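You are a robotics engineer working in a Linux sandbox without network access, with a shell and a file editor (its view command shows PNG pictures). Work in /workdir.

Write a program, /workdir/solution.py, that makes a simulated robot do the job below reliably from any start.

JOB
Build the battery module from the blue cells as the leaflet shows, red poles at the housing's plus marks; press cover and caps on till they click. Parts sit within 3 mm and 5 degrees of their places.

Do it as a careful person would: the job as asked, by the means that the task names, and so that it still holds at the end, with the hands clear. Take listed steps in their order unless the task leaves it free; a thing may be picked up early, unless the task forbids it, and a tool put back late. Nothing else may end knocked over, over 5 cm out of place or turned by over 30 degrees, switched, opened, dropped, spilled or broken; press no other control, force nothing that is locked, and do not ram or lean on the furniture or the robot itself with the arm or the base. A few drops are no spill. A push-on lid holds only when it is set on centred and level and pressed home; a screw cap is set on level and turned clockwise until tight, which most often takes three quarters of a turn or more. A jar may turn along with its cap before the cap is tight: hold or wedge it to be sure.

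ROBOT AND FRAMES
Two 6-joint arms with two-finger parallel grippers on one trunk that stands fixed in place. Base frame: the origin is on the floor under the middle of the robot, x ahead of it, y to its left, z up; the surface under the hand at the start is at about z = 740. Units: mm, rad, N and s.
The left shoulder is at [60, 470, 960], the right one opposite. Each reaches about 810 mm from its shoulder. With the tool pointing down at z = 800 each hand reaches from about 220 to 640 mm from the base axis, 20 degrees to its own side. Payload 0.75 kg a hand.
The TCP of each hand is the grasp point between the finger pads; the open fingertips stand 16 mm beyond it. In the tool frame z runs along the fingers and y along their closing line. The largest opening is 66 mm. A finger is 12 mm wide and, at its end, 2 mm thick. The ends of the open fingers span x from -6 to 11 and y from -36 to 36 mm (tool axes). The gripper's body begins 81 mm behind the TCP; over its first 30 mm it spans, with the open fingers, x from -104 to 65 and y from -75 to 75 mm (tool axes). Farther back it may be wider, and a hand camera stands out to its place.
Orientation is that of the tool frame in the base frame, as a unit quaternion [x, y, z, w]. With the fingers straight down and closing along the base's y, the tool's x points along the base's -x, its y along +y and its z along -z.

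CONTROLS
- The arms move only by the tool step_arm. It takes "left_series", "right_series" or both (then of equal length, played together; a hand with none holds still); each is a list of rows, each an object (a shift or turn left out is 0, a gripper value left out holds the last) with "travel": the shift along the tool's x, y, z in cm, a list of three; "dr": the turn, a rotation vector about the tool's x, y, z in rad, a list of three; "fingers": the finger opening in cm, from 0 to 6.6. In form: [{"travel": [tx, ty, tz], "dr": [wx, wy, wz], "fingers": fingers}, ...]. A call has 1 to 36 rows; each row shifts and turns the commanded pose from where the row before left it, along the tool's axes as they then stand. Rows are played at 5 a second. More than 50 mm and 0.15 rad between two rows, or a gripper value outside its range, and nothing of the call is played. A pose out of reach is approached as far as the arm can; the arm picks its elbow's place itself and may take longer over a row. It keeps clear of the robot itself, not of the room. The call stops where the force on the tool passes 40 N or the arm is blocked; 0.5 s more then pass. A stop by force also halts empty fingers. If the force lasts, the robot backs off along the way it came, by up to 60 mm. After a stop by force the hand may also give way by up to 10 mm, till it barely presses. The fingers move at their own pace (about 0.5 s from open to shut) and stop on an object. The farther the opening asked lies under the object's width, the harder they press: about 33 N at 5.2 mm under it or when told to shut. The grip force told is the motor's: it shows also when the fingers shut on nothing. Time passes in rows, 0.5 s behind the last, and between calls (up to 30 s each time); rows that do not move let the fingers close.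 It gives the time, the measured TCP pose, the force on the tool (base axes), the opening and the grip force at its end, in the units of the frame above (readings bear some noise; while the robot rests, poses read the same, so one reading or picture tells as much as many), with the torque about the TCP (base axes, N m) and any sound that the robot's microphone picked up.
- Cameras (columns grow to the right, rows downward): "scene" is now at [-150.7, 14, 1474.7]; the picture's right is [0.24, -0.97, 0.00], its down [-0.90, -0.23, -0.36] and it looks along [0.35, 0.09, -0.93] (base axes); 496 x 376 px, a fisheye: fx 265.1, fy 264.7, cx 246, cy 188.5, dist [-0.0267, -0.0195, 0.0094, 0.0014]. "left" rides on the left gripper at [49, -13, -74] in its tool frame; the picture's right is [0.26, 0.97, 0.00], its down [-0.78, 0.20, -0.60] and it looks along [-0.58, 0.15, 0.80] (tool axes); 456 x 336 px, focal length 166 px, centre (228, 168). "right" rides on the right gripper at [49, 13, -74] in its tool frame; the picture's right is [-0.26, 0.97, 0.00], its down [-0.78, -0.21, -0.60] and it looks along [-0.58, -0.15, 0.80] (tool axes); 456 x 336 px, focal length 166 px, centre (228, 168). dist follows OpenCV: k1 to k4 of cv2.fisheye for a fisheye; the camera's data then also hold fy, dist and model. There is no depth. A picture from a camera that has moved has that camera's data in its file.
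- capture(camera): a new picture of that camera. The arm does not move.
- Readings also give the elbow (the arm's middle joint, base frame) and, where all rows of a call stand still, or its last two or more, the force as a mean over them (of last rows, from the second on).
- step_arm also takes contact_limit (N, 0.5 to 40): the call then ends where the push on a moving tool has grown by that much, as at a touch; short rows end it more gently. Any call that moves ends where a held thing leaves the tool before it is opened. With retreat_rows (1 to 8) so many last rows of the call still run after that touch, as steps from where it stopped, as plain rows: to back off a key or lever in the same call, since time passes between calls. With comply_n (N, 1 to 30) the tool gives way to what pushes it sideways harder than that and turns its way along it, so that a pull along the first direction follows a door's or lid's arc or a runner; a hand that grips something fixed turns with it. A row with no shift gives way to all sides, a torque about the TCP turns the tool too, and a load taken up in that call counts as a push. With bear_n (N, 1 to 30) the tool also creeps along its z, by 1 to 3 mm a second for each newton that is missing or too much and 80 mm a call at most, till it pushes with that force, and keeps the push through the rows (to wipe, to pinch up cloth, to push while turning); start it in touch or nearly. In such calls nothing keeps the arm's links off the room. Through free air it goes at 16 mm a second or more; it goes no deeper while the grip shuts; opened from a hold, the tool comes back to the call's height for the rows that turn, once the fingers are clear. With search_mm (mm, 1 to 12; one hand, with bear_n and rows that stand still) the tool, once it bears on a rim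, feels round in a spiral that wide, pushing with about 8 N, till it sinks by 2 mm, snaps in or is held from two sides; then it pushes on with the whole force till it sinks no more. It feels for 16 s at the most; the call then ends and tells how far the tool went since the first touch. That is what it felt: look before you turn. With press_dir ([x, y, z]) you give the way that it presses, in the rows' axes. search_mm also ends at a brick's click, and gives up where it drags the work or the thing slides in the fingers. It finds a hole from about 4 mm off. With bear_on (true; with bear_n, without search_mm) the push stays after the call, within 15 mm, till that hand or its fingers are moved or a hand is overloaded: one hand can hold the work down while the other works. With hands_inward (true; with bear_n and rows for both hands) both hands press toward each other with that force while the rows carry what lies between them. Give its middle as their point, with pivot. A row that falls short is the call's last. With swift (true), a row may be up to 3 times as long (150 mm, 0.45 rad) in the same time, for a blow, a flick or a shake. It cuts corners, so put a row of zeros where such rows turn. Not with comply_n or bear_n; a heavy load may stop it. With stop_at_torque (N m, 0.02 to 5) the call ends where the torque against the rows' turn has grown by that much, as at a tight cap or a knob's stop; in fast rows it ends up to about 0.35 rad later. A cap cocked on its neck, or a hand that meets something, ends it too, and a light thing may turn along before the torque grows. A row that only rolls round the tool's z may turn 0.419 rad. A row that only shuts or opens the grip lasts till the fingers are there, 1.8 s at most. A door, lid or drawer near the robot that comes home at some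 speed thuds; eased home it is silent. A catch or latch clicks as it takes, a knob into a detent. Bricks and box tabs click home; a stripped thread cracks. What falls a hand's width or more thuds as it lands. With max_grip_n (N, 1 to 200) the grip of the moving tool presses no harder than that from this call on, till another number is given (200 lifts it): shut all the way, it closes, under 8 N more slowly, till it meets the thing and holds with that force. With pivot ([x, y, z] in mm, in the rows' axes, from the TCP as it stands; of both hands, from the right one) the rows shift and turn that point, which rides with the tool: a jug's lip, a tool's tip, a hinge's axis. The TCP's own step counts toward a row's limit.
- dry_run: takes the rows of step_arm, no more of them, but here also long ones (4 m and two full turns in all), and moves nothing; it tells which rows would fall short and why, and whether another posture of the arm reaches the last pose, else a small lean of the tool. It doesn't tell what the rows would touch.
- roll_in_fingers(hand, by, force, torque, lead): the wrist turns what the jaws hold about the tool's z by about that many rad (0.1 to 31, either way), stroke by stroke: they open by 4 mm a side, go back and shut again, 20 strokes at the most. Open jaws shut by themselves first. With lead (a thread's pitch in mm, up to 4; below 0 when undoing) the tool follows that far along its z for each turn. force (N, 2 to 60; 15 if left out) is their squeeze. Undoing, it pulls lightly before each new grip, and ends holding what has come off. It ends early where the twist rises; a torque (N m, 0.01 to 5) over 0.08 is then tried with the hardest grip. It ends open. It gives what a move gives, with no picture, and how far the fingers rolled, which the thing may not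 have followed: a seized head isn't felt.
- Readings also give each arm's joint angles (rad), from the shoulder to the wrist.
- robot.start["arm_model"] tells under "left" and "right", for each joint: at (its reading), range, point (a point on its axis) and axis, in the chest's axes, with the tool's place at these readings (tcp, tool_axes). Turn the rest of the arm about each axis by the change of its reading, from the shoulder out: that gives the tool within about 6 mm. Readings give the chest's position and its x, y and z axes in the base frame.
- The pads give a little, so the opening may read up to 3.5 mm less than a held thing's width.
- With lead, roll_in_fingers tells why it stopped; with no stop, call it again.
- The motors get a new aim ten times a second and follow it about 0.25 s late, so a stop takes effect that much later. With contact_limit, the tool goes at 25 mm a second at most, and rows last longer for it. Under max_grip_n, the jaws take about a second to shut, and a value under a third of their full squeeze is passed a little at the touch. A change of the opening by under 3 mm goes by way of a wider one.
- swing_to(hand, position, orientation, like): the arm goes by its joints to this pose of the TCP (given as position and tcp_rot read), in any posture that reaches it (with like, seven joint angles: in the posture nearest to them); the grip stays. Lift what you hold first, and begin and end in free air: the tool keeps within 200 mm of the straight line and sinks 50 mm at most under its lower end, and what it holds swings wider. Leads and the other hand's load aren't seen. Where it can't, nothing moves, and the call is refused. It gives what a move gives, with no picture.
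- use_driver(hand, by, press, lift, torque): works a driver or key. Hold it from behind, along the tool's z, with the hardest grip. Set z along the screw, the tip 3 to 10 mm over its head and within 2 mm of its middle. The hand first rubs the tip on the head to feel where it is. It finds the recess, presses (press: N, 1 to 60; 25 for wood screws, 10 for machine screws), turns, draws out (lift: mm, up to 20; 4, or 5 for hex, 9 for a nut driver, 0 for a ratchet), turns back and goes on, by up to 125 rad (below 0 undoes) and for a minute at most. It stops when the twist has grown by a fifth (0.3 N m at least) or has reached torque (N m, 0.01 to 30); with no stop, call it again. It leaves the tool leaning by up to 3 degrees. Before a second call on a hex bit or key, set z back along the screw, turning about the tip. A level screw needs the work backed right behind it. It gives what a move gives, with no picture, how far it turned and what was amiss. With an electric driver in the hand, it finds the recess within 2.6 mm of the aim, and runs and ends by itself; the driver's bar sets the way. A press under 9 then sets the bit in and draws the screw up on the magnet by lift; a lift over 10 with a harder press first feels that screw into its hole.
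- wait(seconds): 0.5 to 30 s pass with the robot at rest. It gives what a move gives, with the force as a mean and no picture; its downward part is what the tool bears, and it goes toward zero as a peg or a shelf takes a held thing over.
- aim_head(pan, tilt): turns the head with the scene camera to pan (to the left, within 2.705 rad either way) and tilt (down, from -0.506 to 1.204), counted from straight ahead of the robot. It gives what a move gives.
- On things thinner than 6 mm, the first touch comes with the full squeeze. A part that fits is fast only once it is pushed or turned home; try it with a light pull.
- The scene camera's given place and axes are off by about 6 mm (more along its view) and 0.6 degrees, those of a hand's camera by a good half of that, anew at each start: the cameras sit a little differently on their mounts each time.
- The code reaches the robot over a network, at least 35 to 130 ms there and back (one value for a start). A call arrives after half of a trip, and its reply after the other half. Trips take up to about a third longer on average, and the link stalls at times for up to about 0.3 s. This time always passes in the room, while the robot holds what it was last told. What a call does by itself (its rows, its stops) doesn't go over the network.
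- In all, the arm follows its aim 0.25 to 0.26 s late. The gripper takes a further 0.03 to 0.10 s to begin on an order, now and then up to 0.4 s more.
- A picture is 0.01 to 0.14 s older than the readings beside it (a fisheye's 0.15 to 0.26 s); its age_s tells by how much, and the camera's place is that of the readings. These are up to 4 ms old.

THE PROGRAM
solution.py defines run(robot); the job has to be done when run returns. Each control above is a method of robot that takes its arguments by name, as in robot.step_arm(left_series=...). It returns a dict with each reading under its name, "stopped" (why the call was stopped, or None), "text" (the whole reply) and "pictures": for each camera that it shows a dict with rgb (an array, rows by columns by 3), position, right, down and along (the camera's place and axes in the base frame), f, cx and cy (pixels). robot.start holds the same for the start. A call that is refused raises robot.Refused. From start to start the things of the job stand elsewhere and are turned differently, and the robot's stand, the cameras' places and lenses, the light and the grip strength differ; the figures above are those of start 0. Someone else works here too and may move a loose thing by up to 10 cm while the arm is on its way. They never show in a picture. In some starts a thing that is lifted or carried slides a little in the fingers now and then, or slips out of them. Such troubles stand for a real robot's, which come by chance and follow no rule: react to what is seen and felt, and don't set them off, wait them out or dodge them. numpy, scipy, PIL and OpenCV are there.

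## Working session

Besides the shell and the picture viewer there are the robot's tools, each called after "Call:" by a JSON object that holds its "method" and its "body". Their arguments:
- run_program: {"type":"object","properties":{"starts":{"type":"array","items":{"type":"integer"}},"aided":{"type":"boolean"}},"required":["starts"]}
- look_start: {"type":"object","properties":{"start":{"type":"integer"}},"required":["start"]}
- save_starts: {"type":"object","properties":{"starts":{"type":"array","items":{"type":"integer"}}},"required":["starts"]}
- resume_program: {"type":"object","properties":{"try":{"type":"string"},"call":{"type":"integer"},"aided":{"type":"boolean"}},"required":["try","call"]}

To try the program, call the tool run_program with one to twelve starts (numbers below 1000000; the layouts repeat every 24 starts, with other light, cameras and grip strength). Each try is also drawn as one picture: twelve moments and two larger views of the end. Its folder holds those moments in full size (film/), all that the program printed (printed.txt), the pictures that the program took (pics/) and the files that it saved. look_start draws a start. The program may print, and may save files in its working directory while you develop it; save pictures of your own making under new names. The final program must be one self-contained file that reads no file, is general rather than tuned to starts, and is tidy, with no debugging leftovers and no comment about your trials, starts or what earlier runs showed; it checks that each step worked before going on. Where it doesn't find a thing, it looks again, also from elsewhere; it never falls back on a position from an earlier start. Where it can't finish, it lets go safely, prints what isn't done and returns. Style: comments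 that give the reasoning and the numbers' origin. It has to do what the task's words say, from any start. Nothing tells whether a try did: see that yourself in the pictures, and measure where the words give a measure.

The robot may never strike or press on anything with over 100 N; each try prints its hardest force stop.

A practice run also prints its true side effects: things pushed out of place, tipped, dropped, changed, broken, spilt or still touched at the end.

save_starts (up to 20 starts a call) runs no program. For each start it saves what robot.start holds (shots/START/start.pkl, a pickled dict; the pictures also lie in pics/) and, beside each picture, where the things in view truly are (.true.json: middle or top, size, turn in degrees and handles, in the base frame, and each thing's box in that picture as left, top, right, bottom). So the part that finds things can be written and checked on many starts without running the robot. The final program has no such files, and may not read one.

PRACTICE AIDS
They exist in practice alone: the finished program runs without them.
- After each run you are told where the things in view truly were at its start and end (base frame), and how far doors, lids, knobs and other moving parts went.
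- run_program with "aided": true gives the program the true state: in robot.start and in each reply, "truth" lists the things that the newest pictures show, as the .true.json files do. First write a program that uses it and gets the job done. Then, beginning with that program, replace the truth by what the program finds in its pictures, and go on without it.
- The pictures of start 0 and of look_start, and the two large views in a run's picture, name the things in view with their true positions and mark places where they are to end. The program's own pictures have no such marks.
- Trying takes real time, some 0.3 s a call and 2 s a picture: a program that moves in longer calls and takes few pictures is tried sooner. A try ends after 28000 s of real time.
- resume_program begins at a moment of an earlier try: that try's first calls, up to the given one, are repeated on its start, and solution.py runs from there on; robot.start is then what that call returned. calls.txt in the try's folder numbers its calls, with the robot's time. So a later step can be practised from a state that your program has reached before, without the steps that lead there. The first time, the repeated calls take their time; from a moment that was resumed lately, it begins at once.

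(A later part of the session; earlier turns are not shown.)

```bash
cd /workdir && cat src/e_plans.py
```

```text
# ------------------------------------------------------------------------------------------------------------- planning

HOVER = 45.0                        # a grasp is looked at from this far above, and a part is lifted as far
EASY = 4.0                          # costs up to here leave ample room and reach
HOPELESS = 100.0                    # costs from here on mean too little room or reach
DARING = 150.0                      # up to here it is only the margins that are used up: worth a try if all else fails
STOP_COST = 3.0                     # what putting a part down on the way is worth avoiding
LAST_RESORT = 25.0                  # the cost of putting it down anywhere, in the hope that it then lies better

# The outline of the hand, from the task's figures and from pictures of it.
BODY = np.vstack([grid((-17, 0, 17), np.linspace(-75, 75, 13), (-73, -98)),      # the bar that the fingers slide on
                  grid((45, 63), (-24, 0, 24), (-73, -92)),                      # the two cameras
                  grid(np.linspace(-118, -40, 7), np.linspace(-22, 22, 4), [-92]), grid((-72, -118), both(22), [-137]),
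                  disc(0, 0, 35, (-135, -160, -185, -210, -235), 8)])            # the wrist


def finger_points(backs, gaps):
    """Points on the fingers, so far back from their tips; they taper toward the tips."""
    back, across, outer, sign, gap = grid(backs, (-1, 0, 1), (0, 1), both(1), gaps).T
    thickness = np.where(outer, np.minimum(2.5 + 0.44 * back, 26), 0.1 * back)
    width = np.interp(back, (0, 62, 70, 88), (5.5, 29, 22, 20))
    return np.c_[TIP[0] + across * width, sign * (gap / 2 + thickness), TIP[2] - back]


def hand_points(*gaps):
    return np.vstack([finger_points((0, 4, 8, 13, 19, 26, 34, 43, 53, 62, 78), gaps), BODY]).astype(np.float32)


@dataclass(eq=False)
class Grasps:
    """Grasps of one width. Rough ones hold a part well enough to move it on the mat, but not to build it in."""
    poses: np.ndarray           # of the tool, in the part's axes
    costs: np.ndarray
    width: float
    opening: float
    rough: bool = False

    def only(self, chosen):
        return replace(self, poses=self.poses[chosen], costs=self.costs[chosen])


def pinches(tips, yaws, leans, width, opening, cost=0.0, rolls=(0,), rough=False):
    """Grasps with the fingertips at given points of the part, the hand leaning about the closing line.

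    A leaning or rolled hand dips one corner of its fingertips, so it is set higher by as much. The more it leans, the
    farther it reaches past the point, or it would hold a small part by the very edge of its pads.
    """
    index, yaw, lean, roll = grid(range(len(tips)), yaws, np.union1d(leans, np.negative(leans)), rolls).T
    tips = np.array(tips, float)[index.astype(int)]
    tips[:, 2] += 5 * np.abs(np.sin(lean * DEG)) + width / 2 * np.abs(np.sin(roll * DEG))
    poses = (shift(tips) @ turn(Z, yaw * DEG) @ shift(np.outer(-4 * np.sin(lean * DEG), X)) @ turn(X, roll * DEG)
             @ turn(Y, lean * DEG) @ DOWN @ shift(-TIP))
    return Grasps(poses, cost + (lean / 40) ** 2 + (tips[:, 0] / 50) ** 2 + (roll / 12) ** 2, width, opening, rough)


LEANS = (0, 12, 22, 30, 38, 45, 55, 65)
OVERREACH = 5.0         # the thin carrier is held this far up the fingers if it can be, so that it may slide a little
OVERTURNED = (135, 145, 160, 180)
SKEW = np.add.outer((0, 180), (-14, -7, 0, 7, 14)).ravel()
ACROSS_STRAP = pinches([(0, 0, 1.5)], (0, 180), LEANS, 12.8, 22)
ALONG_STRAP = pinches([(0, 0, 3.5)], (90, 270), LEANS, 8.6, 15, 0.7)    # the tall end studs leave no room for this one
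CAP_GRASPS = [pinches([(0, 0, 6)], range(0, 360, 20), LEANS[::2], 15.5, 26)]
GRASPS = {CELL: [pinches([(0, 0, 71)], (0, 180), LEANS + (75,), 56, 66),
                 pinches([(-5, 0, 79), (5, 0, 79)], (0, 180), LEANS, 56, 66, 1.5),
                 pinches([(0, 0, 71)], (90, 270), LEANS[:6], 25, 36, 4),      # hides from the camera how the cell tilts
                 pinches(grid([0], [0], (25, 45, 65)), SKEW, range(0, 180, 10), 57, 66, 3, (-14, -7, 0, 7, 14), True),
                 pinches(grid([0], [0], (45, 70)), np.add.outer((90, 270), range(-30, 31, 10)).ravel(),
                         range(0, 100, 10), 31, 58, 3, (-7, 0, 7), True)],
          CARRIER: [pinches(grid((-30, 0, 30), [0], [-OVERREACH]), (0, 180), LEANS[:4], 58.4, 66),
                    pinches(grid((-60, -30, 0, 30, 60), [0], [0.8]), (0, 180), LEANS[:4], 58.4, 66, 2),
                    pinches(grid(range(-90, 91, 15), [0], [0.8]), SKEW, LEANS[:6], 59, 66, 3, rough=True),
                    pinches(grid(range(-60, 61, 30), [0], [5]), SKEW, OVERTURNED, 59, 66, rough=True)],
          COVER: [pinches(grid((-50, -25, 0, 25, 50), [0], [4]), (0, 180), LEANS[:5], 58.2, 66),
                  pinches(grid(range(-60, 61, 15), [0], [4]), SKEW, LEANS[:6], 59, 66, 3, (-7, 0, 7), True),
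                  pinches(grid(range(-60, 61, 30), [0], [9]), SKEW, OVERTURNED, 59, 66, rough=True)],
          COPPER_STRAP: [ACROSS_STRAP, ALONG_STRAP], SILVER_STRAP: [ACROSS_STRAP, replace(ALONG_STRAP, rough=True)],
          RED_CAP: CAP_GRASPS, BLACK_CAP: CAP_GRASPS}
FROM_ANY_SIDE = pinches([(0, 0, 0)], range(0, 360, 6), range(0, 61, 3), 15, 25, 3, np.linspace(-27, 27, 9), True)
FINGERS_SHUT = pinches([(0, 0, 0)], range(0, 360, 10), range(0, 61, 6), 0, 0, rolls=range(-24, 25, 8))
SHUT = Grasps(np.eye(4)[None], np.zeros(1), 0, 0)


def passes(part, grasps):
    """Whether the open fingers of each grasp come down past the part itself with 2 mm to spare."""
    fingertips = apply(part.pose @ grasps.poses, finger_points((0, 4, 8, 13), [grasps.opening]))
    return (Relief([part]).height(fingertips, 2) < fingertips[..., 2] + 1).all(1)


def rough_grasps(part):
    """A small part can be pinched however it lies, wherever the fingers pass it; a standing one also by its top.

    The lean counts from the part's own upright, so that one that has toppled is held in a way that helps to right it.
    """
    heights = apply(part.pose, part.kind.shape.corners)[:, 2]
    low, costs = np.full(len(FROM_ANY_SIDE.poses), heights.min() + 3.3), FROM_ANY_SIDE.costs
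    high = heights.max() - 3.5 - FROM_ANY_SIDE.width * np.abs(FROM_ANY_SIDE.poses[:, 2, 1])     # for the upper finger
    tips = np.outer(np.r_[low, high], Z) + part.middle * (1, 1, 0)
    tools = shift(tips) @ np.vstack([FROM_ANY_SIDE.poses] * 2)
    poses = inv(part.pose) @ tools
    own_lean, lean = (np.arccos(np.clip(-pose[:, 2, 2], -1, 1)) / (40 * DEG) for pose in (poses, tools))
    grasps = replace(FROM_ANY_SIDE, poses=poses, costs=np.r_[costs, costs + 6] + own_lean ** 2 - lean ** 2)
    standing = abs(part.pose[2, 2]) > 0.9
    return grasps.only(passes(part, grasps) & np.r_[low < high + 1.5, (high > low + 1.5) & standing])


def effort(world, relief, side, grasps, poses, lift=HOVER):
    """The cost of holding a part by each grasp (rows) at each pose (columns), with room to rise from there."""
    tools = (poses @ grasps.poses[:, None]).reshape(-1, 4, 4)
    hard = np.maximum(strain(world.joints(side, tools)), strain(world.joints(side, shift(lift * Z) @ tools)))
    hard += 10 * ramp(np.abs(tools[:, 2, 1]), 0.4, 1)       # one finger much above the other can't pass the part
    points = hand_points(grasps.width, grasps.opening)
    back = TIP[2] - points[:, 2]                            # farther back the points are sparser and less well known
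    needed, wanted = 0.04 * back - 1, 5 + 0.15 * back
    worst, mean = np.ones((2, len(tools)))
    reached = np.flatnonzero(hard < 1.3)
    for batch in np.array_split(reached, len(reached) // 1000 + 1):
        room = relief.clearance(apply(tools[batch].astype(np.float32), points))
        tight = np.clip((wanted - room) / (wanted - needed), 0, 2)
        worst[batch], mean[batch] = tight.max(1), (tight ** 2).mean(1)
    beyond = np.maximum(hard, worst)
    costs = 2 * hard ** 2 + 8 * worst ** 6 + 10 * mean + HOPELESS * beyond * (beyond >= 1)
    for mishap in world.mishaps:        # within about 30 mm and 40 degrees of one, something else is tried first
        alike = ramp(np.linalg.norm((tools - mishap)[:, :3] * (30, 30, 30, 1), axis=(1, 2)), 40, 15)
        costs += (5 + 0.1 * costs) * alike
    return costs.reshape(len(grasps.poses), len(poses)) + grasps.costs[:, None] / 2


def fall_risk(world, kind, poses):
    """From 0 to 1, how near a part that slips out at these poses comes to falling off the table.

    It tumbles aside by about a third of its fall, a long one farther.
    """
    middles = apply(poses, kind.shape.middle[None])[:, 0]
    scatter = 0.35 * (middles[:, 2] - TABLE) + 0.3 * kind.shape.radius + 10
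    return np.exp(-0.5 * (world.inset(middles).clip(0) / scatter) ** 2)


def free_places(world, relief, kind, count, tilt=0):
    """Random poses, tilted by up to so many degrees, in which a part could be put down with 8 mm to spare all round."""
    rests = np.array([kind.rests[k] for k in ((0, 0, 1, 2) if kind is CELL else (0,))] * count)[:count]
    random, middle = world.rng.uniform, world.housing.middle[1]
    yaws, spins = random(0, 2 * np.pi, (2, count))
    drop = 10 * (tilt > 0)      # a part that is held askew may have the fingertips under it
    places = random((200, middle - 450, TABLE), (650, middle + 450, TABLE + drop), (count, 3))
    poses = kind.resting(turn(X, random(0, tilt * DEG, count)) @ turn(Z, spins) @ rests, places, yaws)
    spots = apply(poses, kind.shape.spots[::6])
    free = ((world.inset(spots) > 12) & (relief.height(spots, 8) == TABLE)).all(1)
    return poses[free & (world.inset(places) > 50)]


@dataclass
class Leg:
    """One pick and one place: in the module (home), at a stop on the mat, or else wherever there is room."""
    cost: float
    part: Thing
    side: str
    grasp: Grasps
    home: bool
    stop: np.ndarray = None


def ways_to_pick(world, part, *without):
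    """Hands with their grasps, and the cost of picking the part up by each if the other things named were gone."""
    relief, holds, costs = world.relief(part, *without), [], []

    def offer(grasps):
        snug = 10 * ~passes(part, grasps) if grasps.rough else 0
        for side in SIDES:
            efforts = effort(world, relief, side, grasps, part.pose[None])[:, 0] + snug
            best = np.argsort(efforts)[:8 if grasps.rough else None]    # of the many rough grasps, a few will do
            holds.append((side, grasps.only(best)))
            costs.extend(efforts[best])

    for grasps in GRASPS[part.kind]:
        offer(grasps)
    if part.kind in SMALL and min(costs) > EASY:
        offer(rough_grasps(part))
    spots = apply(part.pose, part.kind.shape.spots)
    buried = np.mean(relief.height(spots) > spots[:, 2].max() + 1)
    return holds, np.array(costs) + 30 * buried


def in_the_way(world, part, cost):
    """A loose neighbour without which picking the part up would cost much less, if there is one."""
    def distance(thing):
        return np.linalg.norm(thing.middle - part.middle)

    near = sorted((thing for thing in world.things if thing.kind in PARTS and not thing.built_in and thing is not part
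                   and distance(thing) < 170 and cost > LAST_RESORT / 2), key=distance)
    for count, thing in enumerate(near, 1):
        if ways_to_pick(world, part, *near[:count])[1].min() < cost - 10:
            return thing
    return None


def plan_push(world, part, count=20000):
    """The best of many random pushes with the shut fingertips, for a part that no grasp gets at.

    Returns the cost of the push and of picking the part up afterwards, the hand, and the tool's first and last pose.
    """
    rng, shape, relief = world.rng, part.kind.shape, world.relief(part)
    spots, inward = apply(part.pose, shape.spots), -shape.normals @ part.pose[:3, :3].T
    bottom = spots[:, 2].min()
    chosen = rng.choice(np.flatnonzero((np.abs(inward[:, 2]) < 0.75) & (spots[:, 2] < bottom + 20)), count)
    ways = turn(Z, np.arctan2(inward[chosen, 1], inward[chosen, 0]) + rng.uniform(-0.4, 0.4, count))[:, :3, 0]
    tips = spots[chosen] * (1, 1, 0) + (bottom + min(np.ptp(spots[:, 2]) / 4 - 2, 8)) * Z
    tools = shift(tips) @ rng.choice(FINGERS_SHUT.poses, count)
    quarters, poses, blocked = ways * rng.uniform(5, 22, (count, 1)), part.pose[None], False
    for _ in range(4):      # the part swings about the fingertips like a plate whose friction acts at half its radius
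        lever = (tips - apply(poses, shape.middle[None])[:, 0]) * (1, 1, 0)
        swing = np.cross(lever, quarters)[:, 2] / ((shape.radius / 2) ** 2 + (lever ** 2).sum(1))
        poses, tips = shift(tips + quarters) @ turn(Z, swing) @ shift(-tips) @ poses, tips + quarters
        swept = apply(poses, shape.spots[::8])
        blocked |= ((relief.height(swept) > bottom + 3) | (world.inset(swept) < 10)).any(1)
    starts, ends = shift(-rng.uniform(10, 30, (count, 1)) * ways) @ tools, shift(4 * quarters) @ tools
    costs = np.array([effort(world, world.relief(), side, SHUT, starts)[0] + effort(world, relief, side, SHUT, ends)[0]
                      for side in SIDES])
    costs = np.where(costs < DARING, costs + DARING * blocked, np.inf)
    best = np.argsort(costs.min(0))[:400]
    samples = [grasps.only(rng.permutation(len(grasps.poses))[:400])
               for grasps in GRASPS[part.kind] + ([rough_grasps(part)] if part.kind in SMALL else [])]
    costs = costs[:, best] + np.vstack([effort(world, relief, side, grasps, poses[best])
                                        for side in SIDES for grasps in samples]).min(0)
    hand, push = np.unravel_index(costs.argmin(), costs.shape)
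    return costs.min(), SIDES[hand], starts[best[push]], ends[best[push]]


def plan(world, part, goals, lift, later=None, stops=(1500, 6000)):
    """The first leg of the cheapest way to bring a part to one of the goals, trying so many stops on the mat.

    With later, the relief as it will be when the part's turn comes, the leg only takes it to a better place to wait.
    """
    relief = world.relief(part)
    holds, picks = ways_to_pick(world, part)
    rows = [(side, grasps.only([k])) for side, grasps in holds for k in range(len(grasps.poses))]

    def table(relief, poses, rise=HOVER):
        return np.vstack([effort(world, relief, side, grasps, poses, rise) for side, grasps in holds])

    home = table(relief, goals, lift).min(1) + [HOPELESS * grasp.rough for _, grasp in rows]
    onward, via = np.full(len(rows), LAST_RESORT) if later else np.minimum(home, LAST_RESORT), [None] * len(rows)
    for count, enough in zip(stops, (STOP_COST + EASY, LAST_RESORT)):
        if (picks + onward).min() < enough:
            break
        places = free_places(world, later or relief, part.kind, count)
        at_stop = table(later or relief, places) + 2 * fall_risk(world, part.kind, shift(HOVER * Z) @ places)
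        for _ in range(3):
            through = at_stop + (at_stop + np.minimum(home, onward)[:, None]).min(0) + STOP_COST
            for row in np.flatnonzero(through.min(1, initial=np.inf) < onward):
                onward[row], via[row] = through[row].min(), places[through[row].argmin()]
    costs = np.where(picks < DARING, picks + onward, np.inf)
    row = costs.argmin()
    return Leg(costs[row], part, *rows[row], onward[row] == home[row], via[row])


def route(world, side, start, end, gaps, held):
    """Joint angles from one posture to another, on which the hand, with these gaps, and what it holds pass freely.

    Either end may be raised first. A held part also tries detours that keep it low and away from the table's edge.
    """
    relief, points = world.relief(), hand_points(*gaps)
    if held:
        points = np.vstack([points, apply(held.pose, held.kind.shape.spots[::4])]).astype(np.float32)

    def raised(joints):
        """The tool straight above, leaning outward as far as the arm's reach demands."""
        tool = world.tool(side, joints)
        axis = unit(np.cross(tool[:3, 3] - SHOULDER[side], Z))
        postures = [joints]
        for height in (40, 80, 130, 190):
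            options = world.joints(side, shift(tool[:3, 3] + height * Z) @ turn(axis, np.arange(0, 50, 4) * DEG)
                                   @ frame(tool[:3, :3]))
            usable = (strain(options) < 0.9) & (np.abs(options - postures[-1]).max(1) < 1.2)
            if usable.any():
                postures.append(options[usable.argmax()])
        return postures

    def detours(count):
        """Random postures round the straight way; the tool's turn may be ahead of its travel or behind."""
        turned, travelled = world.rng.uniform(0, 1, (2, count, 1))
        between, (first, last) = start + turned * (end - start), world.tool(side, np.array([start, end]))[:, :3, 3]
        places = first + travelled * (last - first) + world.rng.normal(0, (50, 50, 30), (count, 3))
        postures = world.joints(side, frame(world.tool(side, between)[:, :3, :3], places))
        return postures[(strain(postures) < 0.8) & (np.abs(postures - between).max(1) < 1)]

    def through(postures):
        return np.vstack([postures[0]] + [np.linspace(a, b, int(np.abs(b - a).max() / 0.04) + 2)[1:]
                                          for a, b in zip(postures, postures[1:])])

    def cost(path):
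        tools = world.tool(side, path)
        room = relief.clearance(apply(tools.astype(np.float32), points)).min(1)
        costs = 0.02 + ramp(room, 30, 0) ** 2 + 12 * ramp(room, 18, 0) ** 2 + 20 * (room < 0)
        if held:
            poses = tools @ held.pose
            costs += 0.4 * fall_risk(world, held.kind, poses) + (poses[:, 2, 3] - TABLE) / 5000
        return costs.sum()

    ups, downs = ([postures[:count + 1] for count in range(len(postures))] for postures in (raised(start), raised(end)))
    ways = [up + down[::-1] for up, down in product(ups, downs)]
    for posture in detours(150) if held else ():
        up, down = (ends[world.rng.integers(min(len(ends), 2))] for ends in (ups, downs))
        ways.append(up + [posture] + down[::-1])
    return min(map(through, ways), key=cost)
```

```bash
cd /workdir && cat src/g_job.py
```

```text
# ------------------------------------------------------------------------------------------------------------- the job

def hand_pose(side, x, y, z, yaw, lean):
    """A pose given for the left hand, mirrored for the right one."""
    sign = 1 if side == "left" else -1
    return shift((x, sign * y, z)) @ turn(Z, sign * yaw * DEG) @ turn(Y, -lean * DEG) @ DOWN


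PARKED = (220, 560, 1080, 30, 0)
# Views that between them show the whole mat from two sides or more, and turn every joint so that its zero can be told.
TOUR = ((370, 140, 980, -15, 8), (330, 110, 970, -125, -5), (470, 250, 980, -90, 10), (520, 110, 980, -50, 28),
        (600, 230, 1020, -15, 22), (560, 330, 1020, 110, -8), (540, 450, 1020, 0, 0), (350, 400, 990, 20, -12),
        (300, 300, 990, -140, -15))
FINGERTIPS = TIP + grid([0], both(10), [0])
VIEWS = pinches([(0, 0, 0)], range(0, 360, 30), (0, 15, 30, 45), 66, 66)
VIEWS.poses = VIEWS.poses @ shift((40, 0, -170))    # from there the spot shows well clear of the fingers
PRESSED = (COVER,) + CAPS
RUN_UP = 15.0           # joints stick in short moves, so a part is lined up while it comes down this far


@dataclass(eq=False)
class Step:
    """One part of the leaflet, at its place in the housing's axes."""
    kind: Kind
    place: tuple
    yaws: tuple                 # degrees; all of these are right
    entry: float                # how far above its place it first meets the module
    part: Thing = None

    @property
    def lift(self):
        return 112 if self.kind is CELL else self.entry + RUN_UP    # a cell has to pass over the studs of the others

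    @property
    def marks(self):
        """The points by which the part's place is judged."""
        return self.kind.studs if self.kind is CELL else self.kind.holes


def leaflet():
    """Cells 1, 3 and 5 red pole forward, 2, 4 and 6 the other way; the straps then join all six in a row."""
    steps = [Step(CELL, (SLOTS[slot], 0, FLOOR), (180 * (slot % 2),), 45) for slot in (0, 2, 4, 1, 3, 5)]
    steps.append(Step(CARRIER, (0, 0, 94), (0,), 11))
    steps += [Step(COPPER_STRAP, (x, POLE, 98.7), (0, 180), 6.5) for x in (-60, 0, 60)]
    steps += [Step(COPPER_STRAP, (x, -POLE, 98.7), (0, 180), 6.5) for x in both(30)]
    steps += [Step(SILVER_STRAP, (x, -POLE, 98.7), (0, 180), 13.5) for x in both(90)]
    steps.append(Step(COVER, (0, 0, 98), (0, 180), 10))
    return steps + [Step(kind, (x, -POLE, 100.7), tuple(range(0, 360, 20)), 11.5)
                    for kind, x in zip(CAPS, both(END_STUD))]


def squared(kind, pose, gap):
    """A part's pose in the tool once the jaws have shut.

    They turn its nearest pair of faces flat against them, unless their gap tells that it has stuck askew.
    """
    closing = pose[1, :3]
    faces = np.eye(3)[np.abs(closing).argmax()]
    if kind in CAPS and not faces[2]:
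        faces = unit(closing * (1, 1, 0))
    normal = pose[:3, :3] @ faces * np.sign(faces @ closing)
    flat = shift(TIP) @ turn(unit(np.cross(normal, Y)), np.arccos(min(normal[1], 1))) @ shift(-TIP) @ pose
    if gap > np.ptp(apply(flat, kind.shape.corners)[:, 1]) + 2.5:
        return pose
    return shift(-apply(flat, kind.shape.middle[None])[0, 1] * Y) @ flat


def toppled(cap):
    """How a cap comes to rest on the mat: on an end, or on its side if it leans by over 38 degrees."""
    axis = cap.pose[:3, 2]
    rest = unit(axis * ((0, 0, 1) if abs(axis[2]) > np.cos(38 * DEG) else (1, 1, 0)))
    tipping = turn(unit(np.cross(axis, rest)), np.arccos(min(axis @ rest, 1)))
    return cap.kind.resting(tipping @ frame(cap.pose[:3, :3]), (*cap.middle[:2], TABLE), 0)


class Job:
    def __init__(self, robot):
        self.robot, self.world, self.palette = robot, World(), Palette()
        self.arms = {side: Arm(robot, self.world, side) for side in SIDES}
        self.steps = leaflet()
        self.lost = []          # kinds of parts that went astray, each with the spot where it was last known

    # ---- looking

    def park(self, side):
        arm, pose = self.arms[side], hand_pose(side, *PARKED)
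        if np.abs(arm.off(pose, FINGERTIPS)).max() > 40:
            arm.travel(pose)

    def use(self, side):
        """Only one arm is over the table at a time."""
        self.park(SIDES[side == "left"])
        return self.arms[side]

    def overview(self):
        for side in SIDES:
            self.park(side)
        picture = Picture("scene", self.robot.capture(camera="scene")["pictures"]["scene"], self.palette, None)
        self.world.place_camera(picture)
        return picture

    def tour(self, variety=0):
        """Pictures from all views of the TOUR, each turned at random by up to so many degrees."""
        for side in SIDES:
            arm = self.use(side)
            for view in TOUR:
                poses = hand_pose(side, *view) @ turn(Z, self.world.rng.uniform(-variety, variety, 3) * DEG)
                arm.travel(poses[strain(self.world.joints(side, poses)).argmin()], 66)
                yield arm.capture()

    def look_round(self, spot):
        """Pictures of a spot from up to three sides, by the hand that gets there best."""
        relief, place = self.world.relief(), shift((*spot[:2], np.clip(spot[2], TABLE + 20, TABLE + 70)))
        costs = {side: effort(self.world, relief, side, VIEWS, place[None], 0).reshape(3, -1) for side in SIDES}
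        side = min(SIDES, key=lambda side: np.minimum(costs[side].min(1), 20).sum())
        for poses, sector in zip(VIEWS.poses.reshape(3, -1, 4, 4), costs[side]):
            if sector.min() < HOPELESS:
                self.use(side).travel(place @ poses[sector.argmin()], 66)
                yield self.arms[side].capture()

    def observed(self, pictures):
        pictures = list(pictures)
        for picture in pictures:
            self.world.observe(picture)
        return pictures

    def find_missing(self, kinds, pictures, near=None):
        """Finds missing parts in the pictures. What these bear out only weakly is looked at from close by."""
        world = self.world
        for _ in range(3):
            known = world.things.copy()
            world.find_parts(pictures, kinds, near=near, unusual=True)
            doubtful = [part for part in world.things if part not in known and world.presence(part, pictures) < 0.5]
            for part in doubtful:
                close = self.observed(self.look_round(part.middle))
                note("DOUBT", part.kind.name, part.middle, world.presence(part, pictures), world.presence(part, close))
                world.weed_out([part], close)
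                pictures = pictures + close
            if all(part in world.things for part in doubtful):
                return

    def survey(self, pans):
        self.world.things.clear()
        self.robot.aim_head(pan=next(pans), tilt=0.85)
        picture = self.overview()
        self.world.find_station(picture)
        pictures = [picture, *self.tour()]
        self.world.take_stock(pictures)
        self.find_missing(PARTS, pictures)
        return True

    def search(self, kind, spot=None):
        """Looks for missing parts of a kind: round the spot where one was last, then over the whole mat."""
        pictures = []
        if spot is not None and self.world.missing(kind):
            pictures = self.observed(self.look_round(spot))
            self.find_missing([kind], pictures, (spot, 150))
        if self.world.missing(kind):
            self.find_missing([kind], pictures + self.observed(self.tour(25)))

    def look(self, arm, part):
        """Measures a part, and all else in view, with the hand's camera. Returns whether the part is there."""
        return self.world.measure(part, arm.capture())

    def forget(self, part, spot):
        """Drops a part from the world; it is looked for anew, round the spot, before anything else is done."""
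        self.world.things.remove(part)
        self.lost.append((part.kind, spot))

    def lose(self, part, spot, why, tries=1):
        self.forget(part, spot)
        raise Setback(f"the {part.kind.name} {why}", tries)

    # ---- where parts belong

    def places(self, step):
        """The poses at which a step's part may end, fitted to the studs as they truly stand."""
        housing, pose = self.world.housing.pose, shift(step.place)
        if step.kind is not CELL:
            studs = np.vstack([apply(inv(housing) @ done.part.pose, done.kind.studs)[:, :2]
                               for done in self.steps if done.part and done.kind.studs is not None] + [np.zeros(2)])
            holes = step.kind.holes[:, :2]
            misses = studs[None] - (holes + step.place[:2])[:, None]
            misses = misses[np.arange(len(holes)), np.linalg.norm(misses, axis=2).argmin(1)]
            if np.abs(misses).max() < 6:
                rows = np.vstack([[(1, 0, -y), (0, 1, x)] for x, y in holes])
                x, y, yaw = np.linalg.lstsq(rows, misses.ravel(), rcond=None)[0]
                pose = pose @ shift((x, y, 0)) @ turn(Z, yaw)
        return housing @ pose @ turn(Z, np.array(step.yaws) * DEG)

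    def goals(self, step):
        """Where the hand needs room: fingers that reach below the carrier may stop on the cells and let it drop."""
        return shift((OVERREACH + 3) * Z * (step.kind is CARRIER)) @ self.places(step)

    def misfit(self, step, pose):
        """Below 1 where a part at this pose sits in its place. On a stud or rim it would be 4 mm higher or more."""
        misses = np.abs(apply(pose, step.marks) - apply(self.places(step), step.marks)) / (3.5, 3.5, 3)
        return max(misses.max((1, 2)).min(), np.arccos(min(pose[2, 2], 1)) / (10 * DEG))

    def on_module(self, part):
        return (np.abs(apply(inv(self.world.housing.pose), part.middle[None])[0, :2]) < (125, 38)).all()

    # ---- handling

    def pick(self, leg):
        arm, part, grasp = self.use(leg.side), leg.part, leg.grasp.poses[0]
        part.failed_picks += 1
        if part.failed_picks > 4:
            self.world.mirages.append(part.middle)
            self.lose(part, None, "may not be there at all")
        planned = part.pose @ grasp
        arm.travel(shift(HOVER * Z) @ planned, leg.grasp.opening)
        if not self.look(arm, part):
            self.lose(part, planned[:3, 3], "is not where it was")
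        target = part.pose @ grasp
        if (np.abs(apply(target, FINGERTIPS) - apply(planned, FINGERTIPS)).max() > 7
                or strain(self.world.joints(arm.side, target)) > 1.3):
            raise Setback(f"the {part.kind.name} lies otherwise than was thought")
        try:
            self.take_hold(arm, leg, target)
        except Setback:
            self.world.mishaps.append(target)
            arm.grip(leg.grasp.opening)
            arm.rise(max(target[2, 3] + HOVER - arm.tool[2, 3], RUN_UP))
            raise
        part.pose, part.hand, arm.held = squared(part.kind, inv(arm.tool) @ part.pose, arm.gap), arm.side, part
        part.failed_picks, arm.opening = 0, min(max(leg.grasp.opening, arm.gap + 5), 66)
        self.world.doubt(part, spread((1, 0.5, 1), (1.5, 3, 1.5)))
        arm.rise(HOVER)
        self.check_hold(arm)
        return arm

    def take_hold(self, arm, leg, target):
        """Lowers the open fingers round a part and shuts them."""
        part, allowance = leg.part, -0.7 * Z    # they had better graze the mat than miss the edge of a thin part
        depth = apply(part.pose, part.kind.shape.corners)[:, 2].max() - apply(target, TIP[None])[0, 2]
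        for _ in range(3):
            arm.lower(shift(allowance) @ target, min(depth + RUN_UP, HOVER), 2 * CREEP)
            miss = arm.off(target, TIP[None])[0]
            if np.abs(miss[:2]).max() < 2.2 and miss[2] < (0.8 if part.kind is CARRIER else 2) or miss[2] > 20:
                break
            allowance = allowance - np.clip(miss, -4, 4) / 2
        # A rough grasp will do as long as the fingertips get past the part's top.
        if np.abs(miss[:2]).max() > 4.5 or miss[2] > max(4.5, (depth - 3) * leg.grasp.rough):
            raise Setback(f"the fingers don't get down to the {part.kind.name}")
        arm.grip(0)
        if not 0.45 * leg.grasp.width < arm.gap < leg.grasp.width + (7.5 if leg.grasp.rough else 6):
            raise Setback(f"the fingers shut to {arm.gap:.1f} mm, not on the {part.kind.name}")

    def check_hold(self, arm):
        """Measures anew how the part sits in the fingers, since it may slide at any time."""
        if arm.gap < 4 or not self.look(arm, arm.held):
            raise Setback(f"the {arm.held.kind.name} doesn't sit in the hand as it should")
        if arm.held.kind in CAPS and self.world.tell_ends(arm.held, arm.picture):
            raise Setback(f"the {arm.held.kind.name} is the other way up than was thought")

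    def holding(self, arm):
        return Grasps(inv(arm.held.pose)[None], np.zeros(1), arm.gap, arm.opening)

    def easiest(self, arm, poses, lift=HOVER):
        """Which of the poses the held part is best brought to, and at what cost."""
        costs = effort(self.world, self.world.relief(), arm.side, self.holding(arm), poses, lift)[0]
        return costs.argmin(), costs.min()

    def let_go(self, arm):
        """Opens the fingers, rises, and looks at the part where it stays."""
        part = arm.held
        part.pose, part.hand, arm.held = arm.tool @ part.pose, None, None
        if part.kind in CAPS and not self.on_module(part):
            part.pose = toppled(part)
        self.world.doubt(part, spread(1, 1.5))
        arm.grip(arm.opening)
        arm.rise(HOVER)
        if not (self.look(arm, part) or any(self.world.measure(part, view) for view in self.look_round(part.middle))):
            self.lose(part, part.middle, "did not stay where it was put")

    def put_down(self, arm, stop=None):
        """Sets the held part on the mat: at the planned stop, or else as nearly upright as the hand can hold it."""
        part = arm.held
        for tilt in (0, 20, 40, 60, 90, 120, 180):
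            if stop is None or self.easiest(arm, stop[None])[1] >= HOPELESS:
                stops = free_places(self.world, self.world.relief(), part.kind, 6000, tilt)
                stop = stops[self.easiest(arm, stops)[0]]
        arm.travel(shift(HOVER * Z) @ stop @ inv(part.pose))
        self.look(arm, part)
        arm.lower(shift(-Z) @ stop @ inv(part.pose), HOVER - RUN_UP, 2 * CREEP)
        self.let_go(arm)

    def push(self, part, side, start, end):
        """Pushes a part over the mat with the shut fingertips; it has run into something if they lag by 15 mm."""
        arm = self.use(side)
        self.world.mishaps.append(start)        # should this push not help, another one is tried next
        arm.travel(shift(HOVER * Z) @ start, 0)
        self.world.observe(arm.capture())
        arm.lower(start, HOVER - RUN_UP, 2 * CREEP)
        for share in (0.1, 0.4, 0.7, 1):
            pose = shift(share * (end - start)[:3, 3]) @ start
            if arm.play(arm.line(pose), 2 * CREEP) or np.abs(arm.off(pose, TIP[None])).max() > 15:
                break
        self.forget(part, part.middle + (arm.tool - start)[:3, 3])
        arm.rise(HOVER)

    def build_in(self, arm, step):
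        part = arm.held
        choice, cost = self.easiest(arm, self.goals(step), step.lift)
        if cost >= DARING:
            self.world.mishaps.append(self.places(step)[choice] @ inv(part.pose))
            raise Setback(f"the {part.kind.name} can't be built in as it is held")

        def drop():
            """Fingers that reach below the carrier stop on the cells; it falls the rest of the way."""
            tips = apply(inv(part.pose), finger_points([0], [arm.gap]))
            return max(0, -tips[:, 2].min()) if step.kind is CARRIER else 0

        def above(height):
            return shift((height + drop()) * Z) @ self.places(step)[choice] @ inv(part.pose)

        def miss():
            return arm.off(above(0), apply(part.pose, step.marks)).mean(0)

        arm.travel(above(step.lift))
        if step.kind is CELL:
            self.check_hold(arm)
            arm.move(arm.line(above(step.lift - 6), above(step.entry + RUN_UP)))
        # A cell first goes only 12 mm into its slot: if it lands on the rim instead, it pushes with about 10 N.
        depth = step.entry - 12 if step.kind is CELL else -2
        arm.sounds = ""
        for attempt, sway in enumerate((0, 0, 2.5, -2.5, 0)):
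            self.check_hold(arm)
            # Along the pads, which is also along the camera's view, the part's place is vague: both sides are tried.
            aside = shift(sway * np.cross(arm.tool[:3, 1], Z))
            arm.lower(aside @ above(depth), step.entry + 3 - depth, CREEP)
            note("down", arm.off(above(max(depth, 0)), apply(part.pose, step.marks)).mean(0))
            if attempt and step.kind in SMALL + PRESSED and miss()[2] > 3 and "snap" not in arm.sounds:
                arm.feel_for_hole()
                note("searched", arm.off(above(max(depth, 0)), apply(part.pose, step.marks)).mean(0))
            if step.kind is CELL and miss()[2] < step.entry - 5:
                arm.play(arm.line(above(-2)), GENTLE)
                if miss()[2] > 2.5:
                    arm.press(10)
                note("down", arm.off(above(0), apply(part.pose, step.marks)).mean(0))
            for force in (10, 18, 26) if step.kind in PRESSED else ():
                if "snap" not in arm.sounds and miss()[2] < step.entry - 3 and np.hypot(*miss()[:2]) < 3.5:
                    arm.press(force)
                    note("pressed", force, arm.off(above(0), apply(part.pose, step.marks)).mean(0))
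            if "snap" in arm.sounds and step.kind in PRESSED:
                break
            self.check_hold(arm)
            misfit = self.misfit(step, shift(-drop() * Z) @ arm.tool @ part.pose)
            note("held misfit", misfit)
            # A cell or the carrier that is nearly down slides the rest of the way by its own weight.
            if step.kind not in PRESSED and misfit < {CELL: 2.6, CARRIER: 1.5}.get(step.kind, 1):
                break
            arm.rise(step.entry + RUN_UP - miss()[2])
        else:
            raise Setback(f"the {part.kind.name} does not go into its place")
        self.let_go(arm)
        note("misfit", self.misfit(step, part.pose), untwist(inv(self.places(step)[choice]) @ part.pose)[:3])
        if self.misfit(step, part.pose) >= 1 and step.kind not in PRESSED:
            raise Setback(f"the {part.kind.name} does not sit in its place")
        self.accept(step, part)

    def accept(self, step, part):
        """Ticks a step off. That its part rests on the module tells the filter how level it is, and how high."""
        step.part, part.built_in = part, True
        if step.kind not in PRESSED:
            place = max(self.places(step), key=lambda place: place[:3, 0] @ part.pose[:3, 0])
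            self.world.tie(part, self.world.housing, place, spread((1.5, 1.5, 0.4), (0.4, 0.4, 2)))

    def recover(self):
        """Brings the hands into a known state, empty and clear of everything, and finds what went astray."""
        for arm in self.arms.values():
            if arm.held and arm.gap < 4:
                self.forget(arm.held, arm.tool[:3, 3] * (1, 1, 0))
                arm.held = None
            if arm.held:
                self.put_down(arm)
        while self.lost:
            self.search(*self.lost.pop())

    def attempt(self, action, *arguments, tries=20):
        """Repeats an action until it tells that it is through."""
        while tries > 0:
            try:
                self.recover()
                if action(*arguments):
                    return True
                tries -= 1
            except (Setback, ValueError, IndexError, cv2.error) as setback:     # also a fit or plan with no data
                print("Setback:", setback)
                self.world.mishaps += [arm.tool for arm in self.arms.values()]
                tries -= getattr(setback, "tries", 1)
        return False

    # ---- the order of work

    def module(self):
        return [Thing(step.kind, self.places(step)[0], None) for step in self.steps]

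    def move_aside(self, part, limit):
        """Puts a part where it can wait for its turn, unless that costs more than the limit. Returns whether it did."""
        step = next(step for step in self.steps if step.kind is part.kind and not step.part)
        later = Relief([thing for thing in self.world.things if thing is not part] + self.module())
        leg = plan(self.world, part, self.goals(step), step.lift, later)
        note("ROOM", leg)
        if leg.cost < limit:
            self.put_down(self.pick(leg), leg.stop)
        return leg.cost < limit

    def clear_way(self, part):
        """Moves aside a neighbour that keeps the hand from a part, or else pushes the part. Returns whether it did."""
        cost = ways_to_pick(self.world, part)[1].min()
        neighbour = in_the_way(self.world, part, cost)
        if neighbour is not None and self.move_aside(neighbour, HOPELESS):
            return True
        if cost >= HOPELESS and not self.on_module(part):
            new_cost, *push = plan_push(self.world, part)
            note("PUSH", part.kind.name, part.middle, cost, new_cost)
            if new_cost < cost - 5:
                self.push(part, *push)
                return True
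        return False

    def make_room(self):
        """Moves a part that the finished module would shut in, while the housing is empty. Returns if none is left."""
        world = self.world
        staying = [thing for thing in world.things if thing.kind not in (CELL, CARRIER)]
        for part in (part for kind in (CARRIER, COVER) + SMALL for part in world.all_of(kind)):
            later = Relief([thing for thing in staying if thing is not part] + self.module())
            cost = min(effort(world, later, side, grasps, part.pose[None]).min()
                       for side in SIDES for grasps in GRASPS[part.kind] if not grasps.rough)
            limit = np.inf if cost >= HOPELESS else cost + 2 * STOP_COST + EASY
            if cost > 6 and (cost >= HOPELESS and self.clear_way(part) or self.move_aside(part, limit)):
                return False
        return True

    def fell_into_place(self, step, part):
        """Whether a part that got out of the fingers sits right all the same, as pictures from several sides show."""
        if step.kind in PRESSED or self.misfit(step, part.pose) > 1.5:
            return False
        found = [self.world.measure(part, picture) for picture in self.look_round(part.middle)]
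        return any(found) and self.misfit(step, part.pose) < 1

    def advance(self, step):
        """Takes a part one leg nearer to the step's place. Returns whether it is there."""
        def loose(kind=step.kind):
            return [part for part in self.world.all_of(kind) if not part.built_in]

        if not loose():
            self.search(step.kind)
        if not loose():
            for cover in loose(COVER) if step.kind in SMALL else ():    # the last thing left that could hide it
                self.move_aside(cover, HOPELESS)
            raise Setback(f"no {step.kind.name} is to be seen", 5)
        parts = [part for part in loose() if self.on_module(part)][:1] or loose()
        if self.fell_into_place(step, parts[0]):
            self.accept(step, parts[0])
            return True
        goals = self.goals(step)
        part = min(parts, key=lambda part: plan(self.world, part, goals, step.lift, stops=()).cost)
        if self.clear_way(part):
            return False
        leg = plan(self.world, part, goals, step.lift)
        note("LEG", leg)
        if leg.cost == np.inf:
            self.lose(part, part.middle, "can't be reached", 3)
        arm = self.pick(leg)
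        if leg.home:
            self.build_in(arm, step)
        else:
            self.put_down(arm, leg.stop)
        return step.part is not None

    def build(self):
        if not self.attempt(self.survey, iter((0.05, -0.2, 0.3)), tries=3):
            return
        self.attempt(self.make_room)
        for step in self.steps:
            if not self.attempt(self.advance, step):
                return

    def withdraw(self):
        for side in SIDES:
            self.park(side)
        return True


def run(robot):
    job = Job(robot)
    job.build()
    job.attempt(job.withdraw, tries=8)
    undone = [step.kind.name for step in job.steps if not step.part]
    print("Not done: " + ", ".join(undone) if undone else "The module is built.")
```

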